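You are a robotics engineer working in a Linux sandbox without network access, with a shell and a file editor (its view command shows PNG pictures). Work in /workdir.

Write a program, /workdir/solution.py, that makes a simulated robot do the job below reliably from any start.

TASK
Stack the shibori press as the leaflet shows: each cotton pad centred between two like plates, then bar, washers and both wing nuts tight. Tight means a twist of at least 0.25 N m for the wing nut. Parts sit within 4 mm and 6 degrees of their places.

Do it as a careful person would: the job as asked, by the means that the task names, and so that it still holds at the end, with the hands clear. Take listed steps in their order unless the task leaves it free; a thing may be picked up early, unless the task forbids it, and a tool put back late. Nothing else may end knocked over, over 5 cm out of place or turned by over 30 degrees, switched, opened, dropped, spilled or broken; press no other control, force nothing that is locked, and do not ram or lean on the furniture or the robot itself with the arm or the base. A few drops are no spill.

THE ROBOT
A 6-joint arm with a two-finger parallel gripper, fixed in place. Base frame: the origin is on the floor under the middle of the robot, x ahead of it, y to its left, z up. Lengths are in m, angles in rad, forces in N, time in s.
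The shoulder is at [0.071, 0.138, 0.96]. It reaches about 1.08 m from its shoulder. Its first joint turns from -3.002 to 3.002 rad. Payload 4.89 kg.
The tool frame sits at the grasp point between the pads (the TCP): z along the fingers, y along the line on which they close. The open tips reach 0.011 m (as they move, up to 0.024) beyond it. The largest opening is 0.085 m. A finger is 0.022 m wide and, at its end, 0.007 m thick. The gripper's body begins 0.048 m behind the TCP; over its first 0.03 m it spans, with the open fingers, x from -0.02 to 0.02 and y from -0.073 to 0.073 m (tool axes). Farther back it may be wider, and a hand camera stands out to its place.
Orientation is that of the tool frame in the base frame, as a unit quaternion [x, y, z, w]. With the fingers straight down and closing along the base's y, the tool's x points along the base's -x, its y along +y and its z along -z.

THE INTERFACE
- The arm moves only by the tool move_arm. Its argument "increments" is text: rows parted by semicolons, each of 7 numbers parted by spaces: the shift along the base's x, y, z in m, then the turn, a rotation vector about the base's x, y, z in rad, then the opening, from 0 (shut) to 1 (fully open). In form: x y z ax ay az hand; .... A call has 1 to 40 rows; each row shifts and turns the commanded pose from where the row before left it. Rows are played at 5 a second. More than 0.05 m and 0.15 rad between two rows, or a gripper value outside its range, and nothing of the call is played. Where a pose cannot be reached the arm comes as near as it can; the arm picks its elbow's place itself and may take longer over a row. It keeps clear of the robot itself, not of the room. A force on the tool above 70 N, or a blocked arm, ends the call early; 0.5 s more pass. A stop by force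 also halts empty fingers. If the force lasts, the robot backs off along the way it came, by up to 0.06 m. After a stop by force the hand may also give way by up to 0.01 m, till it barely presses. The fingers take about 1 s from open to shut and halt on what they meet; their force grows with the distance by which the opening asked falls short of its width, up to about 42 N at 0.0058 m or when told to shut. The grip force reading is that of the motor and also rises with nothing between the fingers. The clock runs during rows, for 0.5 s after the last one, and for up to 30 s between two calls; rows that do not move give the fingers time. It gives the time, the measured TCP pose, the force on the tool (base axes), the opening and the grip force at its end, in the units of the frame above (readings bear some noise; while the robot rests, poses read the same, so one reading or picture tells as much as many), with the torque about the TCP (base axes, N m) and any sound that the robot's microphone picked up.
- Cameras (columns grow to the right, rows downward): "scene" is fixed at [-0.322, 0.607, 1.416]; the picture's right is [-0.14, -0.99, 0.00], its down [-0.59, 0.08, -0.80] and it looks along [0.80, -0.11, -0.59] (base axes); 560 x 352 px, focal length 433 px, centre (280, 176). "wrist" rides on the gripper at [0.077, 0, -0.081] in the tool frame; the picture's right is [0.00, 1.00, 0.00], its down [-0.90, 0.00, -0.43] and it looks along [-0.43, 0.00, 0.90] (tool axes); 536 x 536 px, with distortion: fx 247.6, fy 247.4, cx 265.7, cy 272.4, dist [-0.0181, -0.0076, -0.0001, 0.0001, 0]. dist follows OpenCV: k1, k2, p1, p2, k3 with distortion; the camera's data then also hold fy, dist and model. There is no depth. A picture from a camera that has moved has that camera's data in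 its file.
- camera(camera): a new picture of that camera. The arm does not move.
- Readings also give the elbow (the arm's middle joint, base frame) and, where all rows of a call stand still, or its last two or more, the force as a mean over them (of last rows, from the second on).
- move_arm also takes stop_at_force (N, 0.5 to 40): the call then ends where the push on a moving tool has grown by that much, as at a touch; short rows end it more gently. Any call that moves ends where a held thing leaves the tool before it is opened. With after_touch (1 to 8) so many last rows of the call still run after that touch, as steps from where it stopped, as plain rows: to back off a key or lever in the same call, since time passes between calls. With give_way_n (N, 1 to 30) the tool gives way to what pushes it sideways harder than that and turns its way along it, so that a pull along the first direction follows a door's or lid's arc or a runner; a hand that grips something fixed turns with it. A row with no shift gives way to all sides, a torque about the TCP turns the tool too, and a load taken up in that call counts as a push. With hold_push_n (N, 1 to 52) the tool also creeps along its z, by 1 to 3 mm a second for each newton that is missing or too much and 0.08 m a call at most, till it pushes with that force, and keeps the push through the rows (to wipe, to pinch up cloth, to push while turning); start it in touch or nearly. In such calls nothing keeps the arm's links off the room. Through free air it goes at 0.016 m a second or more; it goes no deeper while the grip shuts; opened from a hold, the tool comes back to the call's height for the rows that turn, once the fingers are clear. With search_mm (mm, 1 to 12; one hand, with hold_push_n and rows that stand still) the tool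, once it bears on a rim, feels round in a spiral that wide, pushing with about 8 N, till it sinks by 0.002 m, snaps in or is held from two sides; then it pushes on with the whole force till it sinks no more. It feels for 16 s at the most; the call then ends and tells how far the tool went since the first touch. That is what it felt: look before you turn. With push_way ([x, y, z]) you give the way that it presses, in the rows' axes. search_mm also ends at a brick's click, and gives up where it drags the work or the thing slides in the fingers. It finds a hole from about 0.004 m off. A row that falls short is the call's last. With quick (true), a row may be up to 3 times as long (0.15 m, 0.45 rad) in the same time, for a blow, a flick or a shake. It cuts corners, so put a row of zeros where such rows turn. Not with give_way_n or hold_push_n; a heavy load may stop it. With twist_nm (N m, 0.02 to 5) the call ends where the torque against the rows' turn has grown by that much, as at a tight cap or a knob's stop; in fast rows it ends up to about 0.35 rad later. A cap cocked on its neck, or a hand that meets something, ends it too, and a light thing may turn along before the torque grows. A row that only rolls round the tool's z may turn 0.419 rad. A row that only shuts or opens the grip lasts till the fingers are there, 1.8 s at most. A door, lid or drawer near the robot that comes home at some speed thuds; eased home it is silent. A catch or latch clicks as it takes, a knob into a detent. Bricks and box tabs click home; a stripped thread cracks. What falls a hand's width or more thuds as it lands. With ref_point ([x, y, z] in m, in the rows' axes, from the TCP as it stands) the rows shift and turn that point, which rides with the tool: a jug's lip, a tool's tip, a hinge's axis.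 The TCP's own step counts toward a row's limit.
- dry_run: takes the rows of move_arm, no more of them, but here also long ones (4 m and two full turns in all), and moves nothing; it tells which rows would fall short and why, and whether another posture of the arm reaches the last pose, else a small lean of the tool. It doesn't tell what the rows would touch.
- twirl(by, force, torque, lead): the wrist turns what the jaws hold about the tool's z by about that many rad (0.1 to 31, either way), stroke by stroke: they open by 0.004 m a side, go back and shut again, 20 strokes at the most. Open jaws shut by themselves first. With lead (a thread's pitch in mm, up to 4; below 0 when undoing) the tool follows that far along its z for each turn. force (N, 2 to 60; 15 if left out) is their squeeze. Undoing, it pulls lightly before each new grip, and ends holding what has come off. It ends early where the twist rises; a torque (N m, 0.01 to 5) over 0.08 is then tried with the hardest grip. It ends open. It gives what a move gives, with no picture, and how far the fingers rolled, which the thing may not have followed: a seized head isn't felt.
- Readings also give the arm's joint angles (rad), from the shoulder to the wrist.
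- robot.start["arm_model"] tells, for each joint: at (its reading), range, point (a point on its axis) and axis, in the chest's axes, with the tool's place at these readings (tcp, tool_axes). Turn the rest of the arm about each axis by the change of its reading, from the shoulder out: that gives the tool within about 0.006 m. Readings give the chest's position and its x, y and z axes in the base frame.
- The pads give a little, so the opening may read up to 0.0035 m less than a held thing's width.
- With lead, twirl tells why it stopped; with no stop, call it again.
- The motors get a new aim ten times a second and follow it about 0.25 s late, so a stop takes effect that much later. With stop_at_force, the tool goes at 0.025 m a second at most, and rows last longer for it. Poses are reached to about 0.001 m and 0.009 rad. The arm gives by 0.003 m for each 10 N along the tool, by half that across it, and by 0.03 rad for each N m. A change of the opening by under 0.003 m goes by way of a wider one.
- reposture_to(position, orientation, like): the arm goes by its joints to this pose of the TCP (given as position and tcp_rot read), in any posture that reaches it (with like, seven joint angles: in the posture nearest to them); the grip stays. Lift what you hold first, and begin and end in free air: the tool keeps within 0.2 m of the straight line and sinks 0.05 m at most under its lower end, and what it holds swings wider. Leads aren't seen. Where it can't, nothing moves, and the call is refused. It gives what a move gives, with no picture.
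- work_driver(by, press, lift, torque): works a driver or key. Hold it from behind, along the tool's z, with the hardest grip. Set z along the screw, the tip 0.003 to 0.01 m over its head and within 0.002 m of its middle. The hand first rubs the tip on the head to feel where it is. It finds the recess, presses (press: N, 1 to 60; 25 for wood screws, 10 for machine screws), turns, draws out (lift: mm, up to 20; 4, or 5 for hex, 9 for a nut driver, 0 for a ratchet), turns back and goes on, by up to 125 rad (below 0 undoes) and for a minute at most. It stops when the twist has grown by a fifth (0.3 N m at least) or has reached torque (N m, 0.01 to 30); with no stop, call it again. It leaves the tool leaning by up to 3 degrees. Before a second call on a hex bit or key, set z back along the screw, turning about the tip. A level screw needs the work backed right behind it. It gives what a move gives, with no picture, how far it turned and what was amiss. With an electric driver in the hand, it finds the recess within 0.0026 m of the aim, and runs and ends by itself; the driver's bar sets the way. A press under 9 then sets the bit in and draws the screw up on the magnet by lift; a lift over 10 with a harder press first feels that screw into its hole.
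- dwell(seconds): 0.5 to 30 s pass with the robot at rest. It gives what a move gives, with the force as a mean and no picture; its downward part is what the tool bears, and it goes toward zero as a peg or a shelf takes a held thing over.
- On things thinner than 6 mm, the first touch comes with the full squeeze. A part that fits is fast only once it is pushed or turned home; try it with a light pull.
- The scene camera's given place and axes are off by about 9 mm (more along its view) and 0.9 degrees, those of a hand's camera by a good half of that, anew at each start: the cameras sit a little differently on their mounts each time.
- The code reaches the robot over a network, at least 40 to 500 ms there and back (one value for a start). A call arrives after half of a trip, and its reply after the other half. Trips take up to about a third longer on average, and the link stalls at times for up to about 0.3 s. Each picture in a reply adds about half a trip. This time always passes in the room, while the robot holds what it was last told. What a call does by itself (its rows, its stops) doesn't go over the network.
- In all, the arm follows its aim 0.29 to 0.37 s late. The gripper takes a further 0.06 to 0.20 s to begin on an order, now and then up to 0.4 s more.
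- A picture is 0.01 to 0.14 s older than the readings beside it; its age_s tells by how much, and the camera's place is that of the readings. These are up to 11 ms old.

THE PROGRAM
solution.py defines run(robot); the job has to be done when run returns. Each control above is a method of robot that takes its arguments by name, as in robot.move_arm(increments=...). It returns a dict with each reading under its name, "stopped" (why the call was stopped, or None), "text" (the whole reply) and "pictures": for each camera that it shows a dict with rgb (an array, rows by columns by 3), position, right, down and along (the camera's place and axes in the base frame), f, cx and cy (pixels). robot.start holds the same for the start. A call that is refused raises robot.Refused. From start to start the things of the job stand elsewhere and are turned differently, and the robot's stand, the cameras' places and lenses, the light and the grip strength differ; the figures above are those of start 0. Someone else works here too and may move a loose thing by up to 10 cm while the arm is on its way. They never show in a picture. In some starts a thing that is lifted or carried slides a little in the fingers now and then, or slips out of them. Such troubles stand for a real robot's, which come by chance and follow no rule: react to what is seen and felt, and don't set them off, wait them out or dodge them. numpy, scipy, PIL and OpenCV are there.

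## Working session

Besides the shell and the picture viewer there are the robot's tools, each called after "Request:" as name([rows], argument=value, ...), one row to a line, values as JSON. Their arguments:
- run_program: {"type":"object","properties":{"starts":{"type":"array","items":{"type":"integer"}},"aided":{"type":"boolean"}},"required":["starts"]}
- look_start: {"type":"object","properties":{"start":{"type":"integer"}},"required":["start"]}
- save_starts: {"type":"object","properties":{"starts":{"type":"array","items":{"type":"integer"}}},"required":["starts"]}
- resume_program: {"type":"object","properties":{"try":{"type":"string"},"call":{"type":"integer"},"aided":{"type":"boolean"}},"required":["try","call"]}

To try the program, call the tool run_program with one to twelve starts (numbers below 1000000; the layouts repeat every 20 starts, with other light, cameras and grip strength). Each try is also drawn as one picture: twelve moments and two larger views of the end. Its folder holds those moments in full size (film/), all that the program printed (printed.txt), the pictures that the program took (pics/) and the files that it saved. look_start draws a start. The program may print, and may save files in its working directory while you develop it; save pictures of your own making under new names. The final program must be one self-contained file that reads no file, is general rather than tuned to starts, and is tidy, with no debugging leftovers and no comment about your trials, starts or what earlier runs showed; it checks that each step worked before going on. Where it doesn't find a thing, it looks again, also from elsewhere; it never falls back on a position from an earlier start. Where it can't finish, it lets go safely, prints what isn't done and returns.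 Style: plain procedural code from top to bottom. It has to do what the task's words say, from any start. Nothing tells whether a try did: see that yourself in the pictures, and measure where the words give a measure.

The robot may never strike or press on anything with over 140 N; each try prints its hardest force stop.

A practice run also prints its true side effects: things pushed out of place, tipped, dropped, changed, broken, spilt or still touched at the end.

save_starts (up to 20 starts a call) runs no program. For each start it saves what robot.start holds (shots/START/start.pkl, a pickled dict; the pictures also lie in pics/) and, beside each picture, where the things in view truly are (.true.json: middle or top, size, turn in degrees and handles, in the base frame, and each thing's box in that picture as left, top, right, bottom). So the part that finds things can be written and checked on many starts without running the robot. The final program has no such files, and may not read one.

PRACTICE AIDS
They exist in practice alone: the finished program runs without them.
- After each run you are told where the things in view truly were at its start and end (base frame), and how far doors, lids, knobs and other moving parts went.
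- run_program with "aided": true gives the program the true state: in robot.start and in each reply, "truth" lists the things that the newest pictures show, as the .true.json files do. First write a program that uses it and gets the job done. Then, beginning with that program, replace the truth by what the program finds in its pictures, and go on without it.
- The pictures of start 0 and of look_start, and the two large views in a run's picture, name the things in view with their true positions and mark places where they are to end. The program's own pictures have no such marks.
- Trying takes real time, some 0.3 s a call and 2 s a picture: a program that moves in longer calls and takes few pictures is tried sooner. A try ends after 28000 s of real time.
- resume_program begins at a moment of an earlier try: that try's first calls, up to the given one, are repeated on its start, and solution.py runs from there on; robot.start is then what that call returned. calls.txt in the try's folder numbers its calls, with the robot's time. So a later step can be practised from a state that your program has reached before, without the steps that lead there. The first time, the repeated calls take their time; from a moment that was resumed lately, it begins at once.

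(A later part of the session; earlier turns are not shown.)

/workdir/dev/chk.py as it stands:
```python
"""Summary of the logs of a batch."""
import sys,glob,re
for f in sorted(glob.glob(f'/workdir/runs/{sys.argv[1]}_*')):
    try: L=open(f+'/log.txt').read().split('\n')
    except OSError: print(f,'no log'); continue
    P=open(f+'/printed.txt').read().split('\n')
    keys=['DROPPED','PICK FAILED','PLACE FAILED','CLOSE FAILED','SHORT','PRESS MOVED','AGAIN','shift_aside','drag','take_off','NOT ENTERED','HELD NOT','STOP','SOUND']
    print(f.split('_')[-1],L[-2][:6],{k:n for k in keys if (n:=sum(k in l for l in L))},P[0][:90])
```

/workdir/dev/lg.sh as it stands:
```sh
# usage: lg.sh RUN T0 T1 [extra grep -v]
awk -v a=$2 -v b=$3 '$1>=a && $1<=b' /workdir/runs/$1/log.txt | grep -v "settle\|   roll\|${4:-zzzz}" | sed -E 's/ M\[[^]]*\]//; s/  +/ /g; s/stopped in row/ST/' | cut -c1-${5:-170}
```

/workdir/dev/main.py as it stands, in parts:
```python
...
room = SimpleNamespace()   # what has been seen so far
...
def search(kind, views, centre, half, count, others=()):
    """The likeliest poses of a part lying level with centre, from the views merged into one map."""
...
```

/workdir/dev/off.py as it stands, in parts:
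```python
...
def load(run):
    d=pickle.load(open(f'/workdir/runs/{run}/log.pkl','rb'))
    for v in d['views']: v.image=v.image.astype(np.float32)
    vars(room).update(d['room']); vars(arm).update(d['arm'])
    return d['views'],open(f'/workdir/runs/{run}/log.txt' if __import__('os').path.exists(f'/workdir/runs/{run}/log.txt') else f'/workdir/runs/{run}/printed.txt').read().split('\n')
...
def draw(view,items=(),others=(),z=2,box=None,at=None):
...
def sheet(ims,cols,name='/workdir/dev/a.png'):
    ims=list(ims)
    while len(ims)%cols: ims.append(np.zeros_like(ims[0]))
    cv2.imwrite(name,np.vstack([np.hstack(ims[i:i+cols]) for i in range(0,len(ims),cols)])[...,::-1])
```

Request:
run_program(starts=[51,52,53,54,58,61,62,63,64,65,66,69])

```text
start 51: the program ran to its end; ended at 1348 s after 640 calls; force stops 0; side effects: none; picture: runs/029_start51/film.png
truly, at the start (base frame, m): press base middle [0.518, 0.572, 0.824], turned -133.0 degrees; red diamond plate middle [0.324, 0.656, 0.762], turned -45.0 degrees; pleated cotton pad middle [0.661, 0.162, 0.756], turned -135.0 degrees; red diamond plate middle [0.56, 0.27, 0.762], turned -45.0 degrees; yellow round plate middle [0.398, 0.73, 0.762], turned -45.0 degrees; pleated cotton pad middle [0.744, 0.245, 0.756], turned -135.0 degrees; yellow round plate middle [0.709, 0.419, 0.762], turned -45.0 degrees; green square plate middle [0.249, 0.582, 0.762], turned -45.0 degrees; pleated cotton pad middle [0.828, 0.328, 0.756], turned -135.0 degrees; green square plate middle [0.635, 0.345, 0.762], turned -45.0 degrees; clamp bar middle [0.412, 0.433, 0.756], turned -45.0 degrees; steel washer middle [0.143, 0.681, 0.759], turned 135.0 degrees; steel washer middle [0.193, 0.73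, 0.759], turned 135.0 degrees; wing nut middle [0.246, 0.783, 0.759], turned 135.0 degrees; wing nut middle [0.321, 0.834, 0.759], turned -49.0 degrees; press board middle [0.484, 0.506, 0.751], turned -45.0 degrees
truly, at the end (base frame, m): press base middle [0.518, 0.572, 0.824], turned -133.0 degrees; red diamond plate middle [0.519, 0.572, 0.775], turned -133.0 degrees; pleated cotton pad middle [0.519, 0.572, 0.845], turned -134.0 degrees; red diamond plate middle [0.518, 0.573, 0.797], turned 47.0 degrees; yellow round plate middle [0.519, 0.573, 0.805], turned -134.0 degrees; pleated cotton pad middle [0.519, 0.573, 0.815], turned -134.0 degrees; yellow round plate middle [0.519, 0.571, 0.826], turned 47.0 degrees; green square plate middle [0.519, 0.573, 0.856], turned -134.0 degrees; pleated cotton pad middle [0.519, 0.573, 0.786], turned -134.0 degrees; green square plate middle [0.518, 0.573, 0.834], turned 47.0 degrees; clamp bar middle [0.519, 0.573, 0.867], turned 47.0 degrees; steel washer middle [0.47, 0.522, 0.876], turned 24.0 degrees; steel washer middle [0.566, 0.623, 0.876], turned -42.0 degrees; wing nut middle [0.47, 0.521, 0.895], turned -140.0 degrees; wing nut middle [0.566, 0.623, 0.895], turned 42.0 degrees; press board middle [0.484, 0.506, 0.751], turned -45.0 degrees
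The press is stacked and both wing nuts are tight.
[' 140.7 DROPPED 0 f0.14', ' 314.9 DROPPED 2 f0.36', ' 910.8 DROPPED 10 f0.0', '1023.0 DROPPED 11 f0.6', '1130.1 DROPPED 12 f0.3', '1250.0 DROPPED 13 f0.4']
end 1348.3 [' 140.7 PLACE FAILED 0 p[', ' 314.9 PLACE FAILED 2 p[', ' 397.4   NOT ENTERED p[5', ' 669.7 PICK FAILED pad(6', ' 910.8 PLACE FAILED 10 p', '1023.0 PLACE FAILED 11 p', '1130.1 PLACE FAILED 12 p', '1250.0 PLACE FAILED 13 p']

start 52: the program ran to its end; ended at 1861 s after 731 calls; force stops 0; side effects: none; picture: runs/029_start52/film.png
truly, at the start (base frame, m): press base middle [0.579, 0.412, 0.824], turned 137.0 degrees; red diamond plate middle [0.394, 0.514, 0.762], turned -45.0 degrees; pleated cotton pad middle [0.732, 0.02, 0.756], turned -135.0 degrees; red diamond plate middle [0.631, 0.129, 0.762], turned -45.0 degrees; yellow round plate middle [0.468, 0.589, 0.762], turned -45.0 degrees; pleated cotton pad middle [0.815, 0.104, 0.756], turned -135.0 degrees; yellow round plate middle [0.78, 0.278, 0.762], turned -45.0 degrees; green square plate middle [0.32, 0.44, 0.762], turned -45.0 degrees; pleated cotton pad middle [0.898, 0.187, 0.756], turned -135.0 degrees; green square plate middle [0.705, 0.203, 0.762], turned -45.0 degrees; clamp bar middle [0.483, 0.292, 0.756], turned -45.0 degrees; steel washer middle [0.214, 0.539, 0.759], turned 135.0 degrees; steel washer middle [0.263, 0.589, 0.759], turned 135.0 degrees; wing nut middle [0.316, 0.642, 0.759], turned 135.0 degrees; wing nut middle [0.366, 0.691, 0.759], turned 135.0 degrees
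truly, at the end (base frame, m): press base middle [0.579, 0.412, 0.824], turned 138.0 degrees; red diamond plate middle [0.579, 0.412, 0.775], turned -42.0 degrees; pleated cotton pad middle [0.58, 0.412, 0.845], turned 137.0 degrees; red diamond plate middle [0.578, 0.412, 0.797], turned -43.0 degrees; yellow round plate middle [0.579, 0.413, 0.805], turned -43.0 degrees; pleated cotton pad middle [0.579, 0.413, 0.786], turned -42.0 degrees; yellow round plate middle [0.579, 0.413, 0.826], turned -42.0 degrees; green square plate middle [0.579, 0.413, 0.856], turned -43.0 degrees; pleated cotton pad middle [0.58, 0.412, 0.815], turned 137.0 degrees; green square plate middle [0.58, 0.412, 0.834], turned -43.0 degrees; clamp bar middle [0.578, 0.413, 0.867], turned -42.0 degrees; steel washer middle [0.542, 0.355, 0.75], turned -30.0 degrees; steel washer middle [0.528, 0.459, 0.876], turned 55.0 degrees; wing nut middle [0.316, 0.642, 0.759], turned 135.0 degrees; wing nut middle [0.366, 0.691, 0.759], turned 135.0 degrees; press board middle [0.555, 0.364, 0.751], turned -45.0 degrees
Not done: the washer could not be put in its place. Still to do: washer, wing nut, wing nut, tightening the wing nuts.
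[' 212.2 DROPPED 1 f0.64', ' 572.4 DROPPED 4 f0.61', ' 910.3 DROPPED 9 f0.88', '1089.1 DROPPED 10 f0.2', '1216.9 DROPPED 11 f0.8']
end 1861.2 [' 212.2 PLACE FAILED 1 p[', ' 572.4 PLACE FAILED 4 p[', ' 910.3 PLACE FAILED 9 p[', '1089.1 PLACE FAILED 10 p', '1216.9 PLACE FAILED 11 p']

start 53: the program ran to its end; ended at 1737 s after 689 calls; force stops 0; side effects: none; picture: runs/029_start53/film.png
truly, at the start (base frame, m): press base middle [0.48, 0.571, 0.824], turned -45.0 degrees; red diamond plate middle [0.289, 0.691, 0.762], turned -45.0 degrees; pleated cotton pad middle [0.626, 0.197, 0.756], turned -135.0 degrees; red diamond plate middle [0.525, 0.306, 0.762], turned -45.0 degrees; yellow round plate middle [0.363, 0.765, 0.762], turned -45.0 degrees; pleated cotton pad middle [0.709, 0.28, 0.756], turned -135.0 degrees; yellow round plate middle [0.674, 0.454, 0.762], turned -45.0 degrees; green square plate middle [0.214, 0.617, 0.762], turned -45.0 degrees; pleated cotton pad middle [0.793, 0.363, 0.756], turned -135.0 degrees; green square plate middle [0.6, 0.38, 0.762], turned -45.0 degrees; clamp bar middle [0.377, 0.468, 0.756], turned -45.0 degrees; steel washer middle [0.109, 0.716, 0.759], turned 135.0 degrees; steel washer middle [0.158, 0.766, 0.759], turned 135.0 degrees; wing nut middle [0.221, 0.802, 0.759], turned -42.0 degrees; wing nut middle [0.261, 0.868, 0.759], turned 135.0 degrees; press board middle [0.45, 0.541, 0.751], turned -45.0 degrees
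truly, at the end (base frame, m): press base middle [0.479, 0.571, 0.824], turned -45.0 degrees; red diamond plate middle [0.479, 0.572, 0.775], turned -45.0 degrees; pleated cotton pad middle [0.48, 0.571, 0.845], turned 135.0 degrees; red diamond plate middle [0.481, 0.571, 0.797], turned -45.0 degrees; yellow round plate middle [0.48, 0.57, 0.826], turned 135.0 degrees; pleated cotton pad middle [0.48, 0.57, 0.786], turned 135.0 degrees; yellow round plate middle [0.481, 0.571, 0.805], turned -45.0 degrees; green square plate middle [0.48, 0.571, 0.856], turned 135.0 degrees; pleated cotton pad middle [0.48, 0.57, 0.815], turned 134.0 degrees; green square plate middle [0.481, 0.571, 0.834], turned -45.0 degrees; clamp bar middle [0.48, 0.571, 0.867], turned 136.0 degrees; steel washer middle [0.529, 0.522, 0.876], turned 44.0 degrees; steel washer middle [0.43, 0.62, 0.876], turned -176.0 degrees; wing nut middle [0.43, 0.62, 0.895], turned 49.0 degrees; wing nut middle [0.529, 0.521, 0.895], turned -143.0 degrees; press board middle [0.45, 0.541, 0.751], turned -45.0 degrees
The press is stacked and both wing nuts are tight.
[' 217.8 DROPPED 1 f0.59', ' 462.1 DROPPED 4 f0.57', ' 847.8 DROPPED 9 f0.91', '1083.7 DROPPED 11 f0.5', '1205.6 DROPPED 12 f0.8', '1574.0 DROPPED 13 f0.2']
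end 1737.1 [' 217.8 PLACE FAILED 1 p[', ' 462.1 PLACE FAILED 4 p[', ' 847.8 PLACE FAILED 9 p[', '1083.7 PLACE FAILED 11 p', '1205.6 PLACE FAILED 12 p', '1574.0 PLACE FAILED 13 p', '1627.1 PICK FAILED nut(3']

start 54: the program ran to its end; ended at 1571 s after 659 calls; force stops 0; side effects: press red was dropped, not set down; press bar was dropped, not set down; press yellow was dropped, not set down; picture: runs/029_start54/film.png
truly, at the start (base frame, m): press base middle [0.522, 0.362, 0.824], turned 47.0 degrees; red diamond plate middle [0.288, 0.479, 0.762], turned -45.0 degrees; pleated cotton pad middle [0.625, -0.015, 0.756], turned -135.0 degrees; red diamond plate middle [0.525, 0.094, 0.762], turned -45.0 degrees; yellow round plate middle [0.362, 0.553, 0.762], turned -45.0 degrees; pleated cotton pad middle [0.709, 0.068, 0.756], turned -135.0 degrees; yellow round plate middle [0.674, 0.242, 0.762], turned -45.0 degrees; green square plate middle [0.214, 0.405, 0.762], turned -45.0 degrees; pleated cotton pad middle [0.792, 0.152, 0.756], turned -135.0 degrees; green square plate middle [0.599, 0.168, 0.762], turned -45.0 degrees; clamp bar middle [0.366, 0.267, 0.756], turned -22.0 degrees; steel washer middle [0.108, 0.504, 0.759], turned 135.0 degrees; steel washer middle [0.157, 0.553, 0.759], turned 135.0 degrees; wing nut middle [0.21, 0.606, 0.759], turned 135.0 degrees; wing nut middle [0.276, 0.668, 0.759], turned -132.0 degrees; tie-dyed t-shirt middle [0.198, 0.83, 0.772], its own corners (two of the hem, then the upper outer ends) [[0.139, 0.883, 0.741], [0.196, 0.838, 0.741], [0.163, 0.726, 0.741], [0.214, 0.924, 0.741]], the middle of its top edge [0.241, 0.755, 0.745], 21% lying open
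truly, at the end (base frame, m): press base middle [0.522, 0.362, 0.824], turned 47.0 degrees; red diamond plate middle [0.522, 0.362, 0.775], turned -133.0 degrees; pleated cotton pad middle [0.523, 0.362, 0.845], turned -133.0 degrees; red diamond plate middle [0.523, 0.362, 0.797], turned 47.0 degrees; yellow round plate middle [0.523, 0.363, 0.826], turned -133.0 degrees; pleated cotton pad middle [0.523, 0.362, 0.815], turned -133.0 degrees; yellow round plate middle [0.522, 0.362, 0.805], turned 47.0 degrees; green square plate middle [0.522, 0.362, 0.856], turned -134.0 degrees; pleated cotton pad middle [0.523, 0.362, 0.786], turned 46.0 degrees; green square plate middle [0.523, 0.363, 0.834], turned 47.0 degrees; clamp bar middle [0.523, 0.362, 0.867], turned 47.0 degrees; steel washer middle [0.109, 0.504, 0.759], turned 135.0 degrees; steel washer middle [0.179, 0.545, 0.75], turned 118.0 degrees; wing nut middle [0.211, 0.607, 0.759], turned 135.0 degrees; wing nut middle [0.277, 0.668, 0.759], turned -132.0 degrees; tie-dyed t-shirt middle [0.198, 0.83, 0.772], its own corners (two of the hem, then the upper outer ends) [[0.139, 0.883, 0.741], [0.196, 0.838, 0.741], [0.163, 0.726, 0.741], [0.214, 0.924, 0.741]], the middle of its top edge [0.241, 0.755, 0.745], 21% lying open
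Not done: the washer could not be put in its place. Still to do: washer, washer, wing nut, wing nut, tightening the wing nuts.
[' 145.2 DROPPED 0 f0.22', ' 269.1 DROPPED 1 f0.08', ' 549.9 DROPPED 5 f0.19', ' 852.8 DROPPED 9 f0.30', '1016.6 DROPPED 10 f0.2']
end 1570.9 [' 145.2 PLACE FAILED 0 p[', ' 269.1 PLACE FAILED 1 p[', ' 549.9 PLACE FAILED 5 p[', ' 852.8 PLACE FAILED 9 p[', '1016.6 PLACE FAILED 10 p', '1061.9 PICK FAILED washe', '1103.2 PICK FAILED washe', '1149.7 PICK FAILED washe']

start 58: the program ran to its end; ended at 1652 s after 689 calls; force stops 0; side effects: none; picture: runs/029_start58/film.png
truly, at the start (base frame, m): press base middle [0.514, 0.465, 0.824], turned -45.0 degrees; red diamond plate middle [0.324, 0.585, 0.762], turned -45.0 degrees; pleated cotton pad middle [0.661, 0.091, 0.756], turned -135.0 degrees; red diamond plate middle [0.56, 0.2, 0.762], turned -45.0 degrees; yellow round plate middle [0.398, 0.659, 0.762], turned -45.0 degrees; pleated cotton pad middle [0.744, 0.174, 0.756], turned -135.0 degrees; yellow round plate middle [0.709, 0.348, 0.762], turned -45.0 degrees; green square plate middle [0.249, 0.511, 0.762], turned -45.0 degrees; pleated cotton pad middle [0.828, 0.258, 0.756], turned -135.0 degrees; green square plate middle [0.635, 0.274, 0.762], turned -45.0 degrees; clamp bar middle [0.412, 0.362, 0.756], turned -45.0 degrees; steel washer middle [0.143, 0.61, 0.759], turned 135.0 degrees; steel washer middle [0.193, 0.659, 0.759], turned 135.0 degrees; wing nut middle [0.246, 0.712, 0.759], turned 135.0 degrees; wing nut middle [0.295, 0.762, 0.759], turned 135.0 degrees; press board middle [0.484, 0.435, 0.751], turned -45.0 degrees
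truly, at the end (base frame, m): press base middle [0.514, 0.465, 0.824], turned -45.0 degrees; red diamond plate middle [0.515, 0.465, 0.775], turned -45.0 degrees; pleated cotton pad middle [0.515, 0.465, 0.845], turned 135.0 degrees; red diamond plate middle [0.515, 0.465, 0.797], turned -45.0 degrees; yellow round plate middle [0.515, 0.464, 0.826], turned 135.0 degrees; pleated cotton pad middle [0.514, 0.465, 0.786], turned 135.0 degrees; yellow round plate middle [0.515, 0.465, 0.805], turned -44.0 degrees; green square plate middle [0.515, 0.464, 0.856], turned 135.0 degrees; pleated cotton pad middle [0.516, 0.464, 0.815], turned 136.0 degrees; green square plate middle [0.515, 0.465, 0.834], turned -45.0 degrees; clamp bar middle [0.514, 0.464, 0.867], turned -45.0 degrees; steel washer middle [0.563, 0.416, 0.876], turned 128.0 degrees; steel washer middle [0.465, 0.514, 0.876], turned 27.0 degrees; wing nut middle [0.465, 0.514, 0.895], turned 40.0 degrees; wing nut middle [0.564, 0.415, 0.895], turned 27.0 degrees; press board middle [0.484, 0.435, 0.751], turned -45.0 degrees
The press is stacked and both wing nuts are tight.
[' 204.8 DROPPED 1 f0.01', ' 597.2 DROPPED 7 f0.79', ' 867.0 DROPPED 9 f0.55', '1073.9 DROPPED 11 f0.2', '1180.0 DROPPED 12 f0.5', '1382.0 DROPPED 13 f0.5']
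end 1652.4 [' 204.8 PLACE FAILED 1 p[', ' 597.2 PLACE FAILED 7 p[', ' 867.0 PLACE FAILED 9 p[', '1073.9 PLACE FAILED 11 p', '1180.0 PLACE FAILED 12 p', '1382.0 PLACE FAILED 13 p']

start 61: the program ran to its end; ended at 1809 s after 654 calls; force stops 0; side effects: none; picture: runs/029_start61/film.png
truly, at the start (base frame, m): press base middle [0.526, 0.32, 0.824], turned -102.0 degrees; red diamond plate middle [0.324, 0.444, 0.762], turned -45.0 degrees; pleated cotton pad middle [0.661, -0.051, 0.756], turned -135.0 degrees; red diamond plate middle [0.56, 0.058, 0.762], turned -45.0 degrees; yellow round plate middle [0.398, 0.518, 0.762], turned -45.0 degrees; pleated cotton pad middle [0.744, 0.033, 0.756], turned -135.0 degrees; yellow round plate middle [0.709, 0.207, 0.762], turned -45.0 degrees; green square plate middle [0.249, 0.369, 0.762], turned -45.0 degrees; pleated cotton pad middle [0.828, 0.116, 0.756], turned -135.0 degrees; green square plate middle [0.635, 0.133, 0.762], turned -45.0 degrees; clamp bar middle [0.412, 0.221, 0.756], turned -45.0 degrees; steel washer middle [0.143, 0.468, 0.759], turned 135.0 degrees; steel washer middle [0.193, 0.518, 0.759], turned 135.0 degrees; wing nut middle [0.246, 0.571, 0.759], turned 135.0 degrees; wing nut middle [0.295, 0.62, 0.759], turned 135.0 degrees; press board middle [0.484, 0.293, 0.751], turned -45.0 degrees
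truly, at the end (base frame, m): press base middle [0.526, 0.32, 0.824], turned -102.0 degrees; red diamond plate middle [0.526, 0.32, 0.775], turned -102.0 degrees; pleated cotton pad middle [0.526, 0.319, 0.845], turned -101.0 degrees; red diamond plate middle [0.526, 0.319, 0.797], turned -102.0 degrees; yellow round plate middle [0.526, 0.32, 0.826], turned 78.0 degrees; pleated cotton pad middle [0.527, 0.319, 0.786], turned -102.0 degrees; yellow round plate middle [0.526, 0.32, 0.805], turned 78.0 degrees; green square plate middle [0.527, 0.319, 0.856], turned 78.0 degrees; pleated cotton pad middle [0.526, 0.32, 0.815], turned -101.0 degrees; green square plate middle [0.527, 0.32, 0.834], turned 78.0 degrees; clamp bar middle [0.526, 0.321, 0.867], turned 78.0 degrees; steel washer middle [0.512, 0.252, 0.876], turned 77.0 degrees; steel washer middle [0.54, 0.389, 0.876], turned 121.0 degrees; wing nut middle [0.54, 0.388, 0.895], turned -153.0 degrees; wing nut middle [0.512, 0.251, 0.895], turned -166.0 degrees; press board middle [0.484, 0.293, 0.751], turned -45.0 degrees
The press is stacked and both wing nuts are tight.
[' 161.3 DROPPED 0 f0.41', ' 312.0 DROPPED 1 f0.72', ' 958.2 DROPPED 6 f0.02', '1339.3 DROPPED 10 f0.1', '1493.2 DROPPED 11 f0.6', '1693.2 DROPPED 13 f0.1']
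end 1809.0 [' 161.3 PLACE FAILED 0 p[', ' 312.0 PLACE FAILED 1 p[', ' 665.3 PLACE FAILED 3 p[', ' 958.2 PLACE FAILED 6 p[', '1339.3 PLACE FAILED 10 p', '1493.2 PLACE FAILED 11 p', '1693.2 PLACE FAILED 13 p']

start 62: the program ran to its end; ended at 1674 s after 658 calls; force stops 0; side effects: none; picture: runs/029_start62/film.png
truly, at the start (base frame, m): press base middle [0.573, 0.525, 0.824], turned -11.0 degrees; red diamond plate middle [0.359, 0.62, 0.762], turned -45.0 degrees; pleated cotton pad middle [0.696, 0.126, 0.756], turned -135.0 degrees; red diamond plate middle [0.596, 0.235, 0.762], turned -45.0 degrees; yellow round plate middle [0.433, 0.695, 0.762], turned -45.0 degrees; pleated cotton pad middle [0.78, 0.21, 0.756], turned -135.0 degrees; yellow round plate middle [0.744, 0.384, 0.762], turned -45.0 degrees; green square plate middle [0.285, 0.546, 0.762], turned -45.0 degrees; pleated cotton pad middle [0.863, 0.293, 0.756], turned -135.0 degrees; green square plate middle [0.67, 0.309, 0.762], turned -45.0 degrees; clamp bar middle [0.427, 0.424, 0.756], turned 163.0 degrees; steel washer middle [0.179, 0.645, 0.759], turned 135.0 degrees; steel washer middle [0.228, 0.695, 0.759], turned 135.0 degrees; wing nut middle [0.281, 0.748, 0.759], turned 135.0 degrees; wing nut middle [0.331, 0.797, 0.759], turned 135.0 degrees; press board middle [0.52, 0.47, 0.751], turned -45.0 degrees
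truly, at the end (base frame, m): press base middle [0.573, 0.525, 0.824], turned -11.0 degrees; red diamond plate middle [0.572, 0.525, 0.775], turned 169.0 degrees; pleated cotton pad middle [0.574, 0.524, 0.845], turned 169.0 degrees; red diamond plate middle [0.573, 0.525, 0.797], turned -11.0 degrees; yellow round plate middle [0.574, 0.525, 0.805], turned 169.0 degrees; pleated cotton pad middle [0.572, 0.524, 0.815], turned 169.0 degrees; yellow round plate middle [0.573, 0.524, 0.826], turned -11.0 degrees; green square plate middle [0.572, 0.524, 0.856], turned 169.0 degrees; pleated cotton pad middle [0.573, 0.523, 0.786], turned 169.0 degrees; green square plate middle [0.573, 0.525, 0.834], turned -11.0 degrees; clamp bar middle [0.574, 0.525, 0.867], turned 169.0 degrees; steel washer middle [0.641, 0.512, 0.876], turned -34.0 degrees; steel washer middle [0.504, 0.538, 0.876], turned -152.0 degrees; wing nut middle [0.642, 0.512, 0.895], turned 32.0 degrees; wing nut middle [0.504, 0.537, 0.895], turned -141.0 degrees; press board middle [0.52, 0.47, 0.751], turned -45.0 degrees
The press is stacked and both wing nuts are tight.
[' 410.1 DROPPED 4 f0.88', ' 776.7 DROPPED 7 f0.25', ' 970.3 DROPPED 9 f0.14', '1130.9 DROPPED 10 f0.3', '1275.2 DROPPED 11 f0.4', '1456.8 DROPPED 13 f0.6']
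end 1673.9 [' 410.1 PLACE FAILED 4 p[', ' 776.7 PLACE FAILED 7 p[', ' 970.3 PLACE FAILED 9 p[', '1130.9 PLACE FAILED 10 p', '1275.2 PLACE FAILED 11 p', '1456.8 PLACE FAILED 13 p']

start 63: the program ran to its end; ended at 2204 s after 816 calls; force stops 0; side effects: press red was dropped, not set down; press bar was dropped, not set down; press green was dropped, not set down; picture: runs/029_start63/film.png
truly, at the start (base frame, m): press base middle [0.55, 0.571, 0.824], turned -45.0 degrees; red diamond plate middle [0.359, 0.691, 0.762], turned -45.0 degrees; pleated cotton pad middle [0.696, 0.197, 0.756], turned -135.0 degrees; red diamond plate middle [0.596, 0.306, 0.762], turned -45.0 degrees; yellow round plate middle [0.433, 0.765, 0.762], turned -45.0 degrees; pleated cotton pad middle [0.78, 0.28, 0.756], turned -135.0 degrees; yellow round plate middle [0.744, 0.454, 0.762], turned -45.0 degrees; green square plate middle [0.285, 0.617, 0.762], turned -45.0 degrees; pleated cotton pad middle [0.863, 0.364, 0.756], turned -135.0 degrees; green square plate middle [0.67, 0.38, 0.762], turned -45.0 degrees; clamp bar middle [0.447, 0.468, 0.756], turned -45.0 degrees; steel washer middle [0.179, 0.716, 0.759], turned 135.0 degrees; steel washer middle [0.228, 0.765, 0.759], turned 135.0 degrees; wing nut middle [0.301, 0.812, 0.759], turned -42.0 degrees; wing nut middle [0.322, 0.851, 0.759], turned 72.0 degrees; press board middle [0.52, 0.541, 0.751], turned -45.0 degrees
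truly, at the end (base frame, m): press base middle [0.55, 0.571, 0.824], turned -45.0 degrees; red diamond plate middle [0.551, 0.571, 0.775], turned -45.0 degrees; pleated cotton pad middle [0.548, 0.572, 0.845], turned 135.0 degrees; red diamond plate middle [0.551, 0.571, 0.797], turned -45.0 degrees; yellow round plate middle [0.55, 0.572, 0.805], turned 135.0 degrees; pleated cotton pad middle [0.551, 0.571, 0.786], turned 135.0 degrees; yellow round plate middle [0.551, 0.571, 0.826], turned -45.0 degrees; green square plate middle [0.549, 0.571, 0.856], turned 135.0 degrees; pleated cotton pad middle [0.55, 0.572, 0.815], turned 135.0 degrees; green square plate middle [0.549, 0.571, 0.834], turned -45.0 degrees; clamp bar middle [0.549, 0.571, 0.867], turned -45.0 degrees; steel washer middle [0.599, 0.522, 0.876], turned -16.0 degrees; steel washer middle [0.5, 0.621, 0.876], turned 21.0 degrees; wing nut middle [0.5, 0.621, 0.895], turned 45.0 degrees; wing nut middle [0.526, 0.64, 0.781], turned 48.0 degrees; tie-dyed t-shirt middle [0.269, 1.042, 0.772], its own corners (two of the hem, then the upper outer ends) [[0.21, 1.095, 0.741], [0.267, 1.05, 0.741], [0.234, 0.938, 0.741], [0.285, 1.136, 0.741]], the middle of its top edge [0.312, 0.967, 0.745], 21% lying open
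Not done: the wing nut could not be put in its place. Still to do: wing nut, tightening the wing nuts.
[' 138.8 DROPPED 0 f0.80', ' 734.8 DROPPED 8 f0.32', ' 860.8 DROPPED 9 f0.91', '1022.6 DROPPED 10 f0.1', '1207.8 DROPPED 12 f0.6', '1332.0 DROPPED 13 f0.8']
end 2204.1 [' 138.8 PLACE FAILED 0 p[', ' 734.8 PLACE FAILED 8 p[', ' 860.8 PLACE FAILED 9 p[', '1022.6 PLACE FAILED 10 p', '1207.8 PLACE FAILED 12 p', '1332.0 PLACE FAILED 13 p']

start 64: the program ran to its end; ended at 2231 s after 828 calls; force stops 0; side effects: press yellow was dropped, not set down; press red was dropped, not set down; press bar was dropped, not set down; press red was dropped, not set down; picture: runs/029_start64/film.png
truly, at the start (base frame, m): press base middle [0.479, 0.359, 0.824], turned -45.0 degrees; red diamond plate middle [0.288, 0.479, 0.762], turned -45.0 degrees; pleated cotton pad middle [0.625, -0.015, 0.756], turned -135.0 degrees; red diamond plate middle [0.525, 0.094, 0.762], turned -45.0 degrees; yellow round plate middle [0.362, 0.553, 0.762], turned -45.0 degrees; pleated cotton pad middle [0.709, 0.068, 0.756], turned -135.0 degrees; yellow round plate middle [0.674, 0.242, 0.762], turned -45.0 degrees; green square plate middle [0.214, 0.405, 0.762], turned -45.0 degrees; pleated cotton pad middle [0.792, 0.152, 0.756], turned -135.0 degrees; green square plate middle [0.599, 0.168, 0.762], turned -45.0 degrees; clamp bar middle [0.353, 0.254, 0.756], turned 168.0 degrees; steel washer middle [0.108, 0.504, 0.759], turned 135.0 degrees; steel washer middle [0.157, 0.553, 0.759], turned 135.0 degrees; wing nut middle [0.21, 0.606, 0.759], turned 135.0 degrees; wing nut middle [0.26, 0.656, 0.759], turned 135.0 degrees; tie-dyed t-shirt middle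 [0.198, 0.83, 0.772], its own corners (two of the hem, then the upper outer ends) [[0.139, 0.883, 0.741], [0.196, 0.838, 0.741], [0.163, 0.726, 0.741], [0.214, 0.924, 0.741]], the middle of its top edge [0.241, 0.755, 0.745], 21% lying open
truly, at the end (base frame, m): press base middle [0.479, 0.359, 0.824], turned -45.0 degrees; red diamond plate middle [0.479, 0.358, 0.775], turned 135.0 degrees; pleated cotton pad middle [0.479, 0.358, 0.845], turned 134.0 degrees; red diamond plate middle [0.479, 0.358, 0.797], turned -45.0 degrees; yellow round plate middle [0.48, 0.358, 0.826], turned 135.0 degrees; pleated cotton pad middle [0.48, 0.359, 0.786], turned 136.0 degrees; yellow round plate middle [0.48, 0.36, 0.805], turned -45.0 degrees; green square plate middle [0.479, 0.359, 0.856], turned 135.0 degrees; pleated cotton pad middle [0.479, 0.361, 0.815], turned 136.0 degrees; green square plate middle [0.479, 0.359, 0.834], turned -45.0 degrees; clamp bar middle [0.479, 0.359, 0.867], turned 134.0 degrees; steel washer middle [0.528, 0.309, 0.876], turned 66.0 degrees; steel washer middle [0.43, 0.408, 0.876], turned 22.0 degrees; wing nut middle [0.43, 0.408, 0.895], turned -146.0 degrees; wing nut middle [0.529, 0.309, 0.895], turned -160.0 degrees; press board middle [0.449, 0.329, 0.751], turned -45.0 degrees
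The press is stacked and both wing nuts are tight.
[' 152.7 DROPPED 0 f0.78', ' 499.4 DROPPED 2 f0.59', ' 947.7 DROPPED 5 f0.58', '1394.4 DROPPED 9 f0.29', '1776.8 DROPPED 12 f0.6', '2111.9 DROPPED 13 f0.3']
end 2231.1 [' 152.7 PLACE FAILED 0 p[', ' 306.9 PLACE FAILED 0 p[', ' 499.4 PLACE FAILED 2 p[', ' 710.1 PICK FAILED pad(7', ' 947.7 PLACE FAILED 5 p[', '1394.4 PLACE FAILED 9 p[', '1640.3 PLACE FAILED 11 p', '1776.8 PLACE FAILED 12 p']

start 65: the program ran to its end; ended at 1982 s after 736 calls; force stops 0; side effects: none; picture: runs/029_start65/film.png
truly, at the start (base frame, m): press base middle [0.502, 0.539, 0.824], turned -60.0 degrees; red diamond plate middle [0.288, 0.62, 0.762], turned -45.0 degrees; pleated cotton pad middle [0.625, 0.126, 0.756], turned -135.0 degrees; red diamond plate middle [0.525, 0.235, 0.762], turned -45.0 degrees; yellow round plate middle [0.362, 0.695, 0.762], turned -45.0 degrees; pleated cotton pad middle [0.709, 0.21, 0.756], turned -135.0 degrees; yellow round plate middle [0.674, 0.384, 0.762], turned -45.0 degrees; green square plate middle [0.214, 0.546, 0.762], turned -45.0 degrees; pleated cotton pad middle [0.792, 0.293, 0.756], turned -135.0 degrees; green square plate middle [0.599, 0.309, 0.762], turned -45.0 degrees; clamp bar middle [0.356, 0.438, 0.756], turned 87.0 degrees; steel washer middle [0.108, 0.645, 0.759], turned 135.0 degrees; steel washer middle [0.157, 0.695, 0.759], turned 135.0 degrees; wing nut middle [0.21, 0.748, 0.759], turned 135.0 degrees; wing nut middle [0.254, 0.777, 0.759], turned -140.0 degrees; press board middle [0.449, 0.47, 0.751], turned -45.0 degrees
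truly, at the end (base frame, m): press base middle [0.502, 0.539, 0.824], turned -60.0 degrees; red diamond plate middle [0.503, 0.538, 0.775], turned -60.0 degrees; pleated cotton pad middle [0.502, 0.536, 0.845], turned -61.0 degrees; red diamond plate middle [0.502, 0.538, 0.797], turned -60.0 degrees; yellow round plate middle [0.502, 0.538, 0.805], turned -60.0 degrees; pleated cotton pad middle [0.503, 0.538, 0.815], turned -61.0 degrees; yellow round plate middle [0.503, 0.538, 0.826], turned 119.0 degrees; green square plate middle [0.503, 0.538, 0.856], turned -61.0 degrees; pleated cotton pad middle [0.503, 0.538, 0.786], turned -61.0 degrees; green square plate middle [0.502, 0.538, 0.834], turned -61.0 degrees; clamp bar middle [0.502, 0.538, 0.867], turned 119.0 degrees; steel washer middle [0.47, 0.507, 0.772], turned 132.0 degrees; steel washer middle [0.468, 0.599, 0.876], turned 172.0 degrees; wing nut middle [0.21, 0.748, 0.759], turned 135.0 degrees; wing nut middle [0.254, 0.777, 0.759], turned -140.0 degrees; press board middle [0.449, 0.47, 0.751], turned -45.0 degrees
Not done: the washer could not be put in its place. Still to do: washer, wing nut, wing nut, tightening the wing nuts.
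[' 248.3 DROPPED 2 f0.08', ' 435.1 DROPPED 4 f0.22', ' 622.5 DROPPED 6 f0.71', ' 910.9 DROPPED 9 f0.98', '1146.8 DROPPED 11 f0.8']
end 1982.1 [' 248.3 PLACE FAILED 2 p[', ' 435.1 PLACE FAILED 4 p[', ' 622.5 PLACE FAILED 6 p[', ' 741.9 PICK FAILED pad(6', ' 910.9 PLACE FAILED 9 p[', '1146.8 PLACE FAILED 11 p']

start 66: the program ran to its end; ended at 1428 s after 642 calls; force stops 0; side effects: none; picture: runs/029_start66/film.png
truly, at the start (base frame, m): press base middle [0.444, 0.465, 0.824], turned -45.0 degrees; red diamond plate middle [0.253, 0.585, 0.762], turned -45.0 degrees; pleated cotton pad middle [0.59, 0.091, 0.756], turned -135.0 degrees; red diamond plate middle [0.49, 0.2, 0.762], turned -45.0 degrees; yellow round plate middle [0.327, 0.659, 0.762], turned -45.0 degrees; pleated cotton pad middle [0.674, 0.174, 0.756], turned -135.0 degrees; yellow round plate middle [0.638, 0.348, 0.762], turned -45.0 degrees; green square plate middle [0.179, 0.511, 0.762], turned -45.0 degrees; pleated cotton pad middle [0.757, 0.258, 0.756], turned -135.0 degrees; green square plate middle [0.564, 0.274, 0.762], turned -45.0 degrees; clamp bar middle [0.313, 0.378, 0.756], turned 88.0 degrees; steel washer middle [0.072, 0.61, 0.759], turned 135.0 degrees; steel washer middle [0.122, 0.659, 0.759], turned 135.0 degrees; wing nut middle [0.175, 0.712, 0.759], turned 135.0 degrees; wing nut middle [0.225, 0.762, 0.759], turned 135.0 degrees; press board middle [0.414, 0.435, 0.751], turned -45.0 degrees
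truly, at the end (base frame, m): press base middle [0.444, 0.465, 0.824], turned -45.0 degrees; red diamond plate middle [0.444, 0.465, 0.775], turned -45.0 degrees; pleated cotton pad middle [0.444, 0.465, 0.845], turned 135.0 degrees; red diamond plate middle [0.443, 0.466, 0.797], turned -44.0 degrees; yellow round plate middle [0.443, 0.464, 0.805], turned 135.0 degrees; pleated cotton pad middle [0.444, 0.466, 0.786], turned 135.0 degrees; yellow round plate middle [0.444, 0.464, 0.826], turned -45.0 degrees; green square plate middle [0.444, 0.466, 0.856], turned 135.0 degrees; pleated cotton pad middle [0.444, 0.464, 0.815], turned 135.0 degrees; green square plate middle [0.444, 0.465, 0.834], turned -45.0 degrees; clamp bar middle [0.443, 0.463, 0.867], turned -45.0 degrees; steel washer middle [0.493, 0.416, 0.876], turned -157.0 degrees; steel washer middle [0.394, 0.514, 0.876], turned 17.0 degrees; wing nut middle [0.394, 0.514, 0.895], turned -136.0 degrees; wing nut middle [0.493, 0.415, 0.895], turned -150.0 degrees; press board middle [0.414, 0.435, 0.751], turned -45.0 degrees
The press is stacked and both wing nuts are tight.
[' 373.8 DROPPED 4 f0.52', ' 493.2 DROPPED 5 f0.20', ' 681.2 DROPPED 7 f0.27', ' 935.1 DROPPED 9 f0.79', '1088.0 DROPPED 10 f0.3', '1226.1 DROPPED 11 f0.6']
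end 1428.1 [' 373.8 PLACE FAILED 4 p[', ' 493.2 PLACE FAILED 5 p[', ' 681.2 PLACE FAILED 7 p[', ' 856.5 PICK FAILED bar(3', ' 935.1 PLACE FAILED 9 p[', '1088.0 PLACE FAILED 10 p', '1226.1 PLACE FAILED 11 p']

start 69: the program ran to its end; ended at 2088 s after 811 calls; force stops 0; side effects: press bar was dropped, not set down; press green was dropped, not set down; press red was dropped, not set down; picture: runs/029_start69/film.png
truly, at the start (base frame, m): press base middle [0.544, 0.445, 0.824], turned 128.0 degrees; red diamond plate middle [0.394, 0.585, 0.762], turned -45.0 degrees; pleated cotton pad middle [0.732, 0.091, 0.756], turned -135.0 degrees; red diamond plate middle [0.631, 0.2, 0.762], turned -45.0 degrees; yellow round plate middle [0.468, 0.659, 0.762], turned -45.0 degrees; pleated cotton pad middle [0.815, 0.174, 0.756], turned -135.0 degrees; yellow round plate middle [0.78, 0.348, 0.762], turned -45.0 degrees; green square plate middle [0.32, 0.511, 0.762], turned -45.0 degrees; pleated cotton pad middle [0.898, 0.258, 0.756], turned -135.0 degrees; green square plate middle [0.705, 0.274, 0.762], turned -45.0 degrees; clamp bar middle [0.483, 0.362, 0.756], turned -45.0 degrees; steel washer middle [0.214, 0.61, 0.759], turned 135.0 degrees; steel washer middle [0.263, 0.659, 0.759], turned 135.0 degrees; wing nut middle [0.316, 0.712, 0.759], turned 135.0 degrees; wing nut middle [0.366, 0.762, 0.759], turned 135.0 degrees; press board middle [0.555, 0.435, 0.751], turned -45.0 degrees
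truly, at the end (base frame, m): press base middle [0.544, 0.445, 0.824], turned 128.0 degrees; red diamond plate middle [0.544, 0.446, 0.775], turned -52.0 degrees; pleated cotton pad middle [0.545, 0.444, 0.815], turned -52.0 degrees; red diamond plate middle [0.544, 0.445, 0.797], turned -52.0 degrees; yellow round plate middle [0.545, 0.445, 0.805], turned 128.0 degrees; pleated cotton pad middle [0.543, 0.445, 0.786], turned 129.0 degrees; yellow round plate middle [0.544, 0.445, 0.826], turned -52.0 degrees; green square plate middle [0.545, 0.446, 0.834], turned 128.0 degrees; pleated cotton pad middle [0.544, 0.447, 0.845], turned 127.0 degrees; green square plate middle [0.544, 0.446, 0.856], turned -52.0 degrees; clamp bar middle [0.544, 0.446, 0.867], turned -52.0 degrees; steel washer middle [0.587, 0.39, 0.876], turned -36.0 degrees; steel washer middle [0.501, 0.501, 0.876], turned 35.0 degrees; wing nut middle [0.501, 0.5, 0.895], turned -143.0 degrees; wing nut middle [0.587, 0.39, 0.895], turned -155.0 degrees; press board middle [0.555, 0.435, 0.751], turned -45.0 degrees
The press is stacked and both wing nuts are tight.
[' 269.2 DROPPED 2 f0.53', ' 488.9 DROPPED 4 f0.70', ' 727.1 DROPPED 5 f0.95', ' 969.5 DROPPED 6 f0.34', '1586.4 DROPPED 9 f0.48', '1978.1 DROPPED 13 f0.3']
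end 2087.5 [' 269.2 PLACE FAILED 2 p[', ' 488.9 PLACE FAILED 4 p[', ' 727.1 PLACE FAILED 5 p[', ' 969.5 PLACE FAILED 6 p[', '1586.4 PLACE FAILED 9 p[', '1978.1 PLACE FAILED 13 p']
```

```bash
cd /workdir; python3 dev/chk.py 029
```

```text
start51 1346.7 {'DROPPED': 6, 'PICK FAILED': 1, 'PLACE FAILED': 6, 'NOT ENTERED': 1} The press is stacked and both wing nuts are tight.
start52 1855.6 {'DROPPED': 5, 'PLACE FAILED': 5, 'AGAIN': 5, 'shift_aside': 12, 'drag': 11} Not done: the washer could not be put in its place. Still to do: washer, wing nut, wing nu
start53 1734.7 {'DROPPED': 6, 'PICK FAILED': 1, 'PLACE FAILED': 6, 'shift_aside': 3} The press is stacked and both wing nuts are tight.
start54 1565.8 {'DROPPED': 5, 'PICK FAILED': 11, 'PLACE FAILED': 5} Not done: the washer could not be put in its place. Still to do: washer, washer, wing nut,
start58 1650.7 {'DROPPED': 6, 'PLACE FAILED': 6, 'shift_aside': 4} The press is stacked and both wing nuts are tight.
start61 1805.8 {'DROPPED': 6, 'PLACE FAILED': 7, 'shift_aside': 1, 'STOP': 1} The press is stacked and both wing nuts are tight.
start62 1671.7 {'DROPPED': 6, 'PLACE FAILED': 6, 'shift_aside': 2, 'drag': 1} The press is stacked and both wing nuts are tight.
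start63 2195.2 {'DROPPED': 6, 'PLACE FAILED': 6, 'AGAIN': 4, 'shift_aside': 11, 'drag': 10} Not done: the wing nut could not be put in its place. Still to do: wing nut, tightening th
start64 2228.5 {'DROPPED': 6, 'PICK FAILED': 1, 'PLACE FAILED': 8, 'SHORT': 2, 'shift_aside': 5, 'STOP': 2} The press is stacked and both wing nuts are tight.
start65 1974.3 {'DROPPED': 5, 'PICK FAILED': 1, 'PLACE FAILED': 5, 'AGAIN': 9, 'shift_aside': 6, 'drag': 6} Not done: the washer could not be put in its place. Still to do: washer, wing nut, wing nu
start66 1426.2 {'DROPPED': 6, 'PICK FAILED': 1, 'PLACE FAILED': 6} The press is stacked and both wing nuts are tight.
start69 2085.2 {'DROPPED': 6, 'PLACE FAILED': 6, 'shift_aside': 2, 'take_off': 1} The press is stacked and both wing nuts are tight.
```

```bash
cd /workdir; echo 52; sh dev/lg.sh 029_start52 1216 1420 "conf\|pic\|lumps" 170; echo 54;  sh dev/lg.sh 029_start54 1016 1110 "pic\|lumps" 170; echo 63; sh dev/lg.sh 029_start63 1332 1560 "conf\|pic\|lumps" 170; echo 65; sh dev/lg.sh 029_start65 1146 1400 "conf\|pic\|lumps" 170
```

```text
52
1216.9 DROPPED 11 f0.87 [573.7 388.4 950.5]
1216.9 PLACE FAILED 11 p[573.7 388.4 950.5] F[0.2 0.2 0.6] gap0.0 z-goal 52.4
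1235.7 EXAMINE washer [573.4 389.3 953.1] 89 washer(542.1 354.8 748.3 y-38.7 t0.0 s0.80) []
1235.7 clearest 0 None
1235.7 way_out [-27.8 -3.1 0. ]
1235.7 clearest 40 None
1235.7 clearest 40 None
1235.7 drag None p[493.9 435.9 954.6] F[ 0.7 -0.8 -0.3] gap85.3 
1235.7 shift_aside None p[493.9 435.9 954.6] F[ 0.7 -0.8 -0.3] gap85.3 
1266.8 EXAMINE washer [493.9 435.9 954.6] 93 washer(542.2 354.7 748.3 y-45.7 t0.0 s0.65) []
1266.8 clearest 0 None
1266.8 way_out [-20. -19.6 0. ]
1266.8 clearest 40 None
1266.8 clearest 40 None
1266.8 drag None p[401.5 459.9 955.2] F[0.3 0.1 0.3] gap85.3 
1266.8 shift_aside None p[401.5 459.9 955.2] F[0.3 0.1 0.3] gap85.3 
1294.5 EXAMINE washer [401.5 459.9 955.2] 97 None []
1350.5 EXAMINE washer [579. 412.2 748.3] 107 washer(542.1 354.8 748.3 y-54.4 t0.0 s0.82) []
1350.5 AGAIN washer 3 washer(542.1 354.8 748.3 y-54.4 t0.0 s0.82) nut(316.2 642.0 748.3 y-44.8 t0.0 s0.61) nut(365.8 691.6 748.3 y-45.4 t0.0 s0.63)
1350.5 clearest 0 None
1350.5 way_out [-22.8 -16.3 0. ]
1350.5 clearest 40 None
1350.5 clearest 40 None
1350.5 drag None p[497.9 459.4 956.5] F[-0.4 0.4 0.2] gap85.3 
1350.5 shift_aside None p[497.9 459.4 956.5] F[-0.4 0.4 0.2] gap85.3 
1381.4 EXAMINE washer [497.9 459.4 956.5] 111 washer(542.4 354.8 748.3 y-44.7 t0.0 s0.69) []
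1381.4 clearest 0 None
1381.4 way_out [-19.7 -19.9 0. ]
1381.4 clearest 40 None
1381.4 clearest 40 None
1381.4 drag None p[418.7 504.9 957.3] F[-0.4 -0.7 -0.3] gap85.3 
1381.4 shift_aside None p[418.7 504.9 957.3] F[-0.4 -0.7 -0.3] gap85.3 
1414.7 EXAMINE washer [418.7 504.9 957.3] 115 None []
54
1016.6 DROPPED 10 f0.24 [257.5 520. 953.7]
1016.6 PLACE FAILED 10 p[257.5 520. 953.7] F[-0.1 0.1 0.2] gap0.4 z-goal 56.2
1032.8 conf washer(107.8 503.9 757.7 y-35.3 t0.0 s0.87) True
1032.8 conf washer(231.2 531.1 748.7 y-43.2 t0.0 s0.73) True
1032.8 EXAMINE washer [257.5 520. 953.7] 78 washer(231.2 531.1 748.7 y-43.2 t0.0 s0.73) []
1052.2 conf washer(231.3 532.4 748.7 y-43.4 t0.0 s0.04) False
1052.2 conf washer(235.7 529.1 748.7 y-45.4 t0.0 s0.10) False
1061.9 conf washer(235.9 526.5 748.7 y-43.2 t0.0 s0.10) False
1061.9 PICK FAILED washer(231.2 531.1 748.7 y-43.2 t0.0 s0.73) p[236.4 507.5 956.9] F[-0.6 0.2 0.4] gap85.2 none
1075.6 conf washer(178.4 544.0 748.7 y-37.8 t0.0 s0.74) True
1075.6 EXAMINE washer [236.4 507.5 956.9] 85 washer(178.4 544.0 748.7 y-37.8 t0.0 s0.74) []
1091.3 conf washer(178.6 544.2 748.7 y-34.8 t0.0 s0.71) True
1103.2 PICK FAILED washer(178.4 544.0 748.7 y-37.8 t0.0 s0.74) p[177.6 546.2 784.9] F[-0.2 -0.8 4.7] gap37.9 ST 3: the force on the tool changed by as much a none
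63
1332.0 DROPPED 13 f0.80 [544. 590.6 949.1]
1332.0 PLACE FAILED 13 p[544. 590.6 949.1] F[-0.6 0.5 0.9] gap0.0 z-goal 38.7
1350.3 EXAMINE nut [543.9 590.7 954.2] 96 nut(526.4 639.3 770.2 y48.4 t0.0 s0.60) []
1350.3 clearest 1674 None
1350.3 way_out [-4.1 67.9 0. ]
1350.3 clearest 80 None
1350.3 clearest 80 None
1350.3 drag None p[462.1 634.7 956.6] F[0.1 0.1 0. ] gap85.2 
1350.3 shift_aside None p[462.1 634.7 956.6] F[0.1 0.1 0. ] gap85.2 
1394.7 EXAMINE nut [462.1 634.7 956.6] 100 nut(526.8 638.7 770.2 y51.1 t0.0 s0.63) []
1394.7 clearest 1674 None
1394.7 way_out [55.2 68.5 0. ]
1394.7 clearest 80 None
1394.7 clearest 80 None
1394.7 drag None p[373.6 659.5 954.7] F[-0.9 -1. -0.5] gap85.2 
1394.7 shift_aside None p[373.6 659.5 954.7] F[-0.9 -1. -0.5] gap85.2 
1437.8 EXAMINE nut [373.6 659.5 954.7] 104 nut(526.6 638.9 770.2 y48.3 t0.0 s0.60) []
1437.8 clearest 1674 None
1437.8 way_out [-4. 67.9 0. ]
1437.8 clearest 80 None
1437.8 clearest 80 None
1437.8 drag None p[308.2 723.7 955.8] F[-0.1 -0.5 1.1] gap85.2 
1437.8 shift_aside None p[308.2 723.7 955.8] F[-0.1 -0.5 1.1] gap85.2 
1482.0 EXAMINE nut [308.2 723.7 955.8] 108 None []
1538.7 EXAMINE nut [ 379.6 1069.7 769.2] 118 None []
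65
1146.8 DROPPED 11 f0.84 [471.7 503.4 956.7]
1146.8 PLACE FAILED 11 p[471.7 503.4 956.7] F[-1.4 -0.4 0. ] gap0.0 z-goal 57.5
1163.3 EXAMINE washer [471.7 503.4 956.7] 100 None []
1229.2 EXAMINE washer [501.7 538.3 749.2] 110 washer(469.4 506.6 773.2 y-52.0 t6.9 s0.48) []
1229.2 AGAIN washer 1 washer(469.4 506.6 773.2 y-52.0 t6.9 s0.48) nut(253.7 777.1 749.2 y40.5 t0.0 s0.61) nut(210.1 747.7 749.2 y-45.0 t0.0 s0.63)
1229.2 clearest 437 None
1229.2 way_out [-37.8 -29.5 0. ]
1229.2 clearest 40 None
1229.2 clearest 40 None
1229.2 drag None p[411.5 561.1 957.6] F[-1.4 0.4 0.4] gap84.9 
1229.2 shift_aside None p[411.5 561.1 957.6] F[-1.4 0.4 0.4] gap84.9 
1269.8 EXAMINE washer [411.5 561.1 957.6] 114 washer(470.1 506.0 771.2 y-31.6 t0.0 s0.46) []
1269.8 clearest 432 None
1269.8 way_out [-46.7 -11.1 0. ]
1269.8 clearest 40 None
1269.8 clearest 40 None
1269.8 drag None p[322.2 583.7 958.5] F[-0.6 -0.7 0.3] gap84.9 
1269.8 shift_aside None p[322.2 583.7 958.5] F[-0.6 -0.7 0.3] gap84.9 
1312.9 EXAMINE washer [322.2 583.7 958.5] 118 None []
1371.2 EXAMINE washer [501.7 538.3 749.2] 128 None []
1371.2 AGAIN washer 3 nut(253.7 777.1 749.2 y40.5 t0.0 s0.61) nut(210.1 747.7 749.2 y-45.0 t0.0 s0.63)
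```

```bash
cd /workdir; cat > dev/u1.py <<'E'
from off import *
ims=[]
for run,at in (('029_start52',(0.542,0.355,0.75)),('029_start54',(0.179,0.545,0.75)),('029_start63',(0.526,0.64,0.781)),('029_start65',(0.47,0.507,0.772))):
    V,L=load(run)
    ex=[l for l in L if 'EXAMINE' in l and 'None' not in l][-1]; i=int(re.search(r'\] (\d+) ',ex).group(1)); print(run,ex[:120], (np.array(at)-room.press.p)@room.press.R*1e3)
    ims+=[draw(V[i+k],z=2,box=(400,330),at=at) for k in range(4)]
sheet(ims,4)
E
cd dev; python3 u1.py
```

```text
029_start52 1855.6   EXAMINE washer [476.1 418.  956.1] 183 washer(542.6 354.5 748.3 y-32.8 t0.0 s0.64) [] [ 11.4 -67.2   1.7]
029_start54 1565.8   EXAMINE washer [177.7 545.2 954.8] 137 washer(179.4 544.5 748.7 y-47.9 t0.0 s0.70) [] [ 100.8 -375.4    1.3]
029_start63 2152.1   EXAMINE nut [431.7 655.4 954. ] 200 nut(526.6 639.1 770.2 y47.4 t0.0 s0.62) [] [-65.6  32.5  32.8]
029_start65 1686.3   EXAMINE washer [501.7 538.3 749.2] 170 washer(469.7 505.8 771.2 y-49.6 t0.0 s0.45) [] [ 11.6 -43.   22.8]
```

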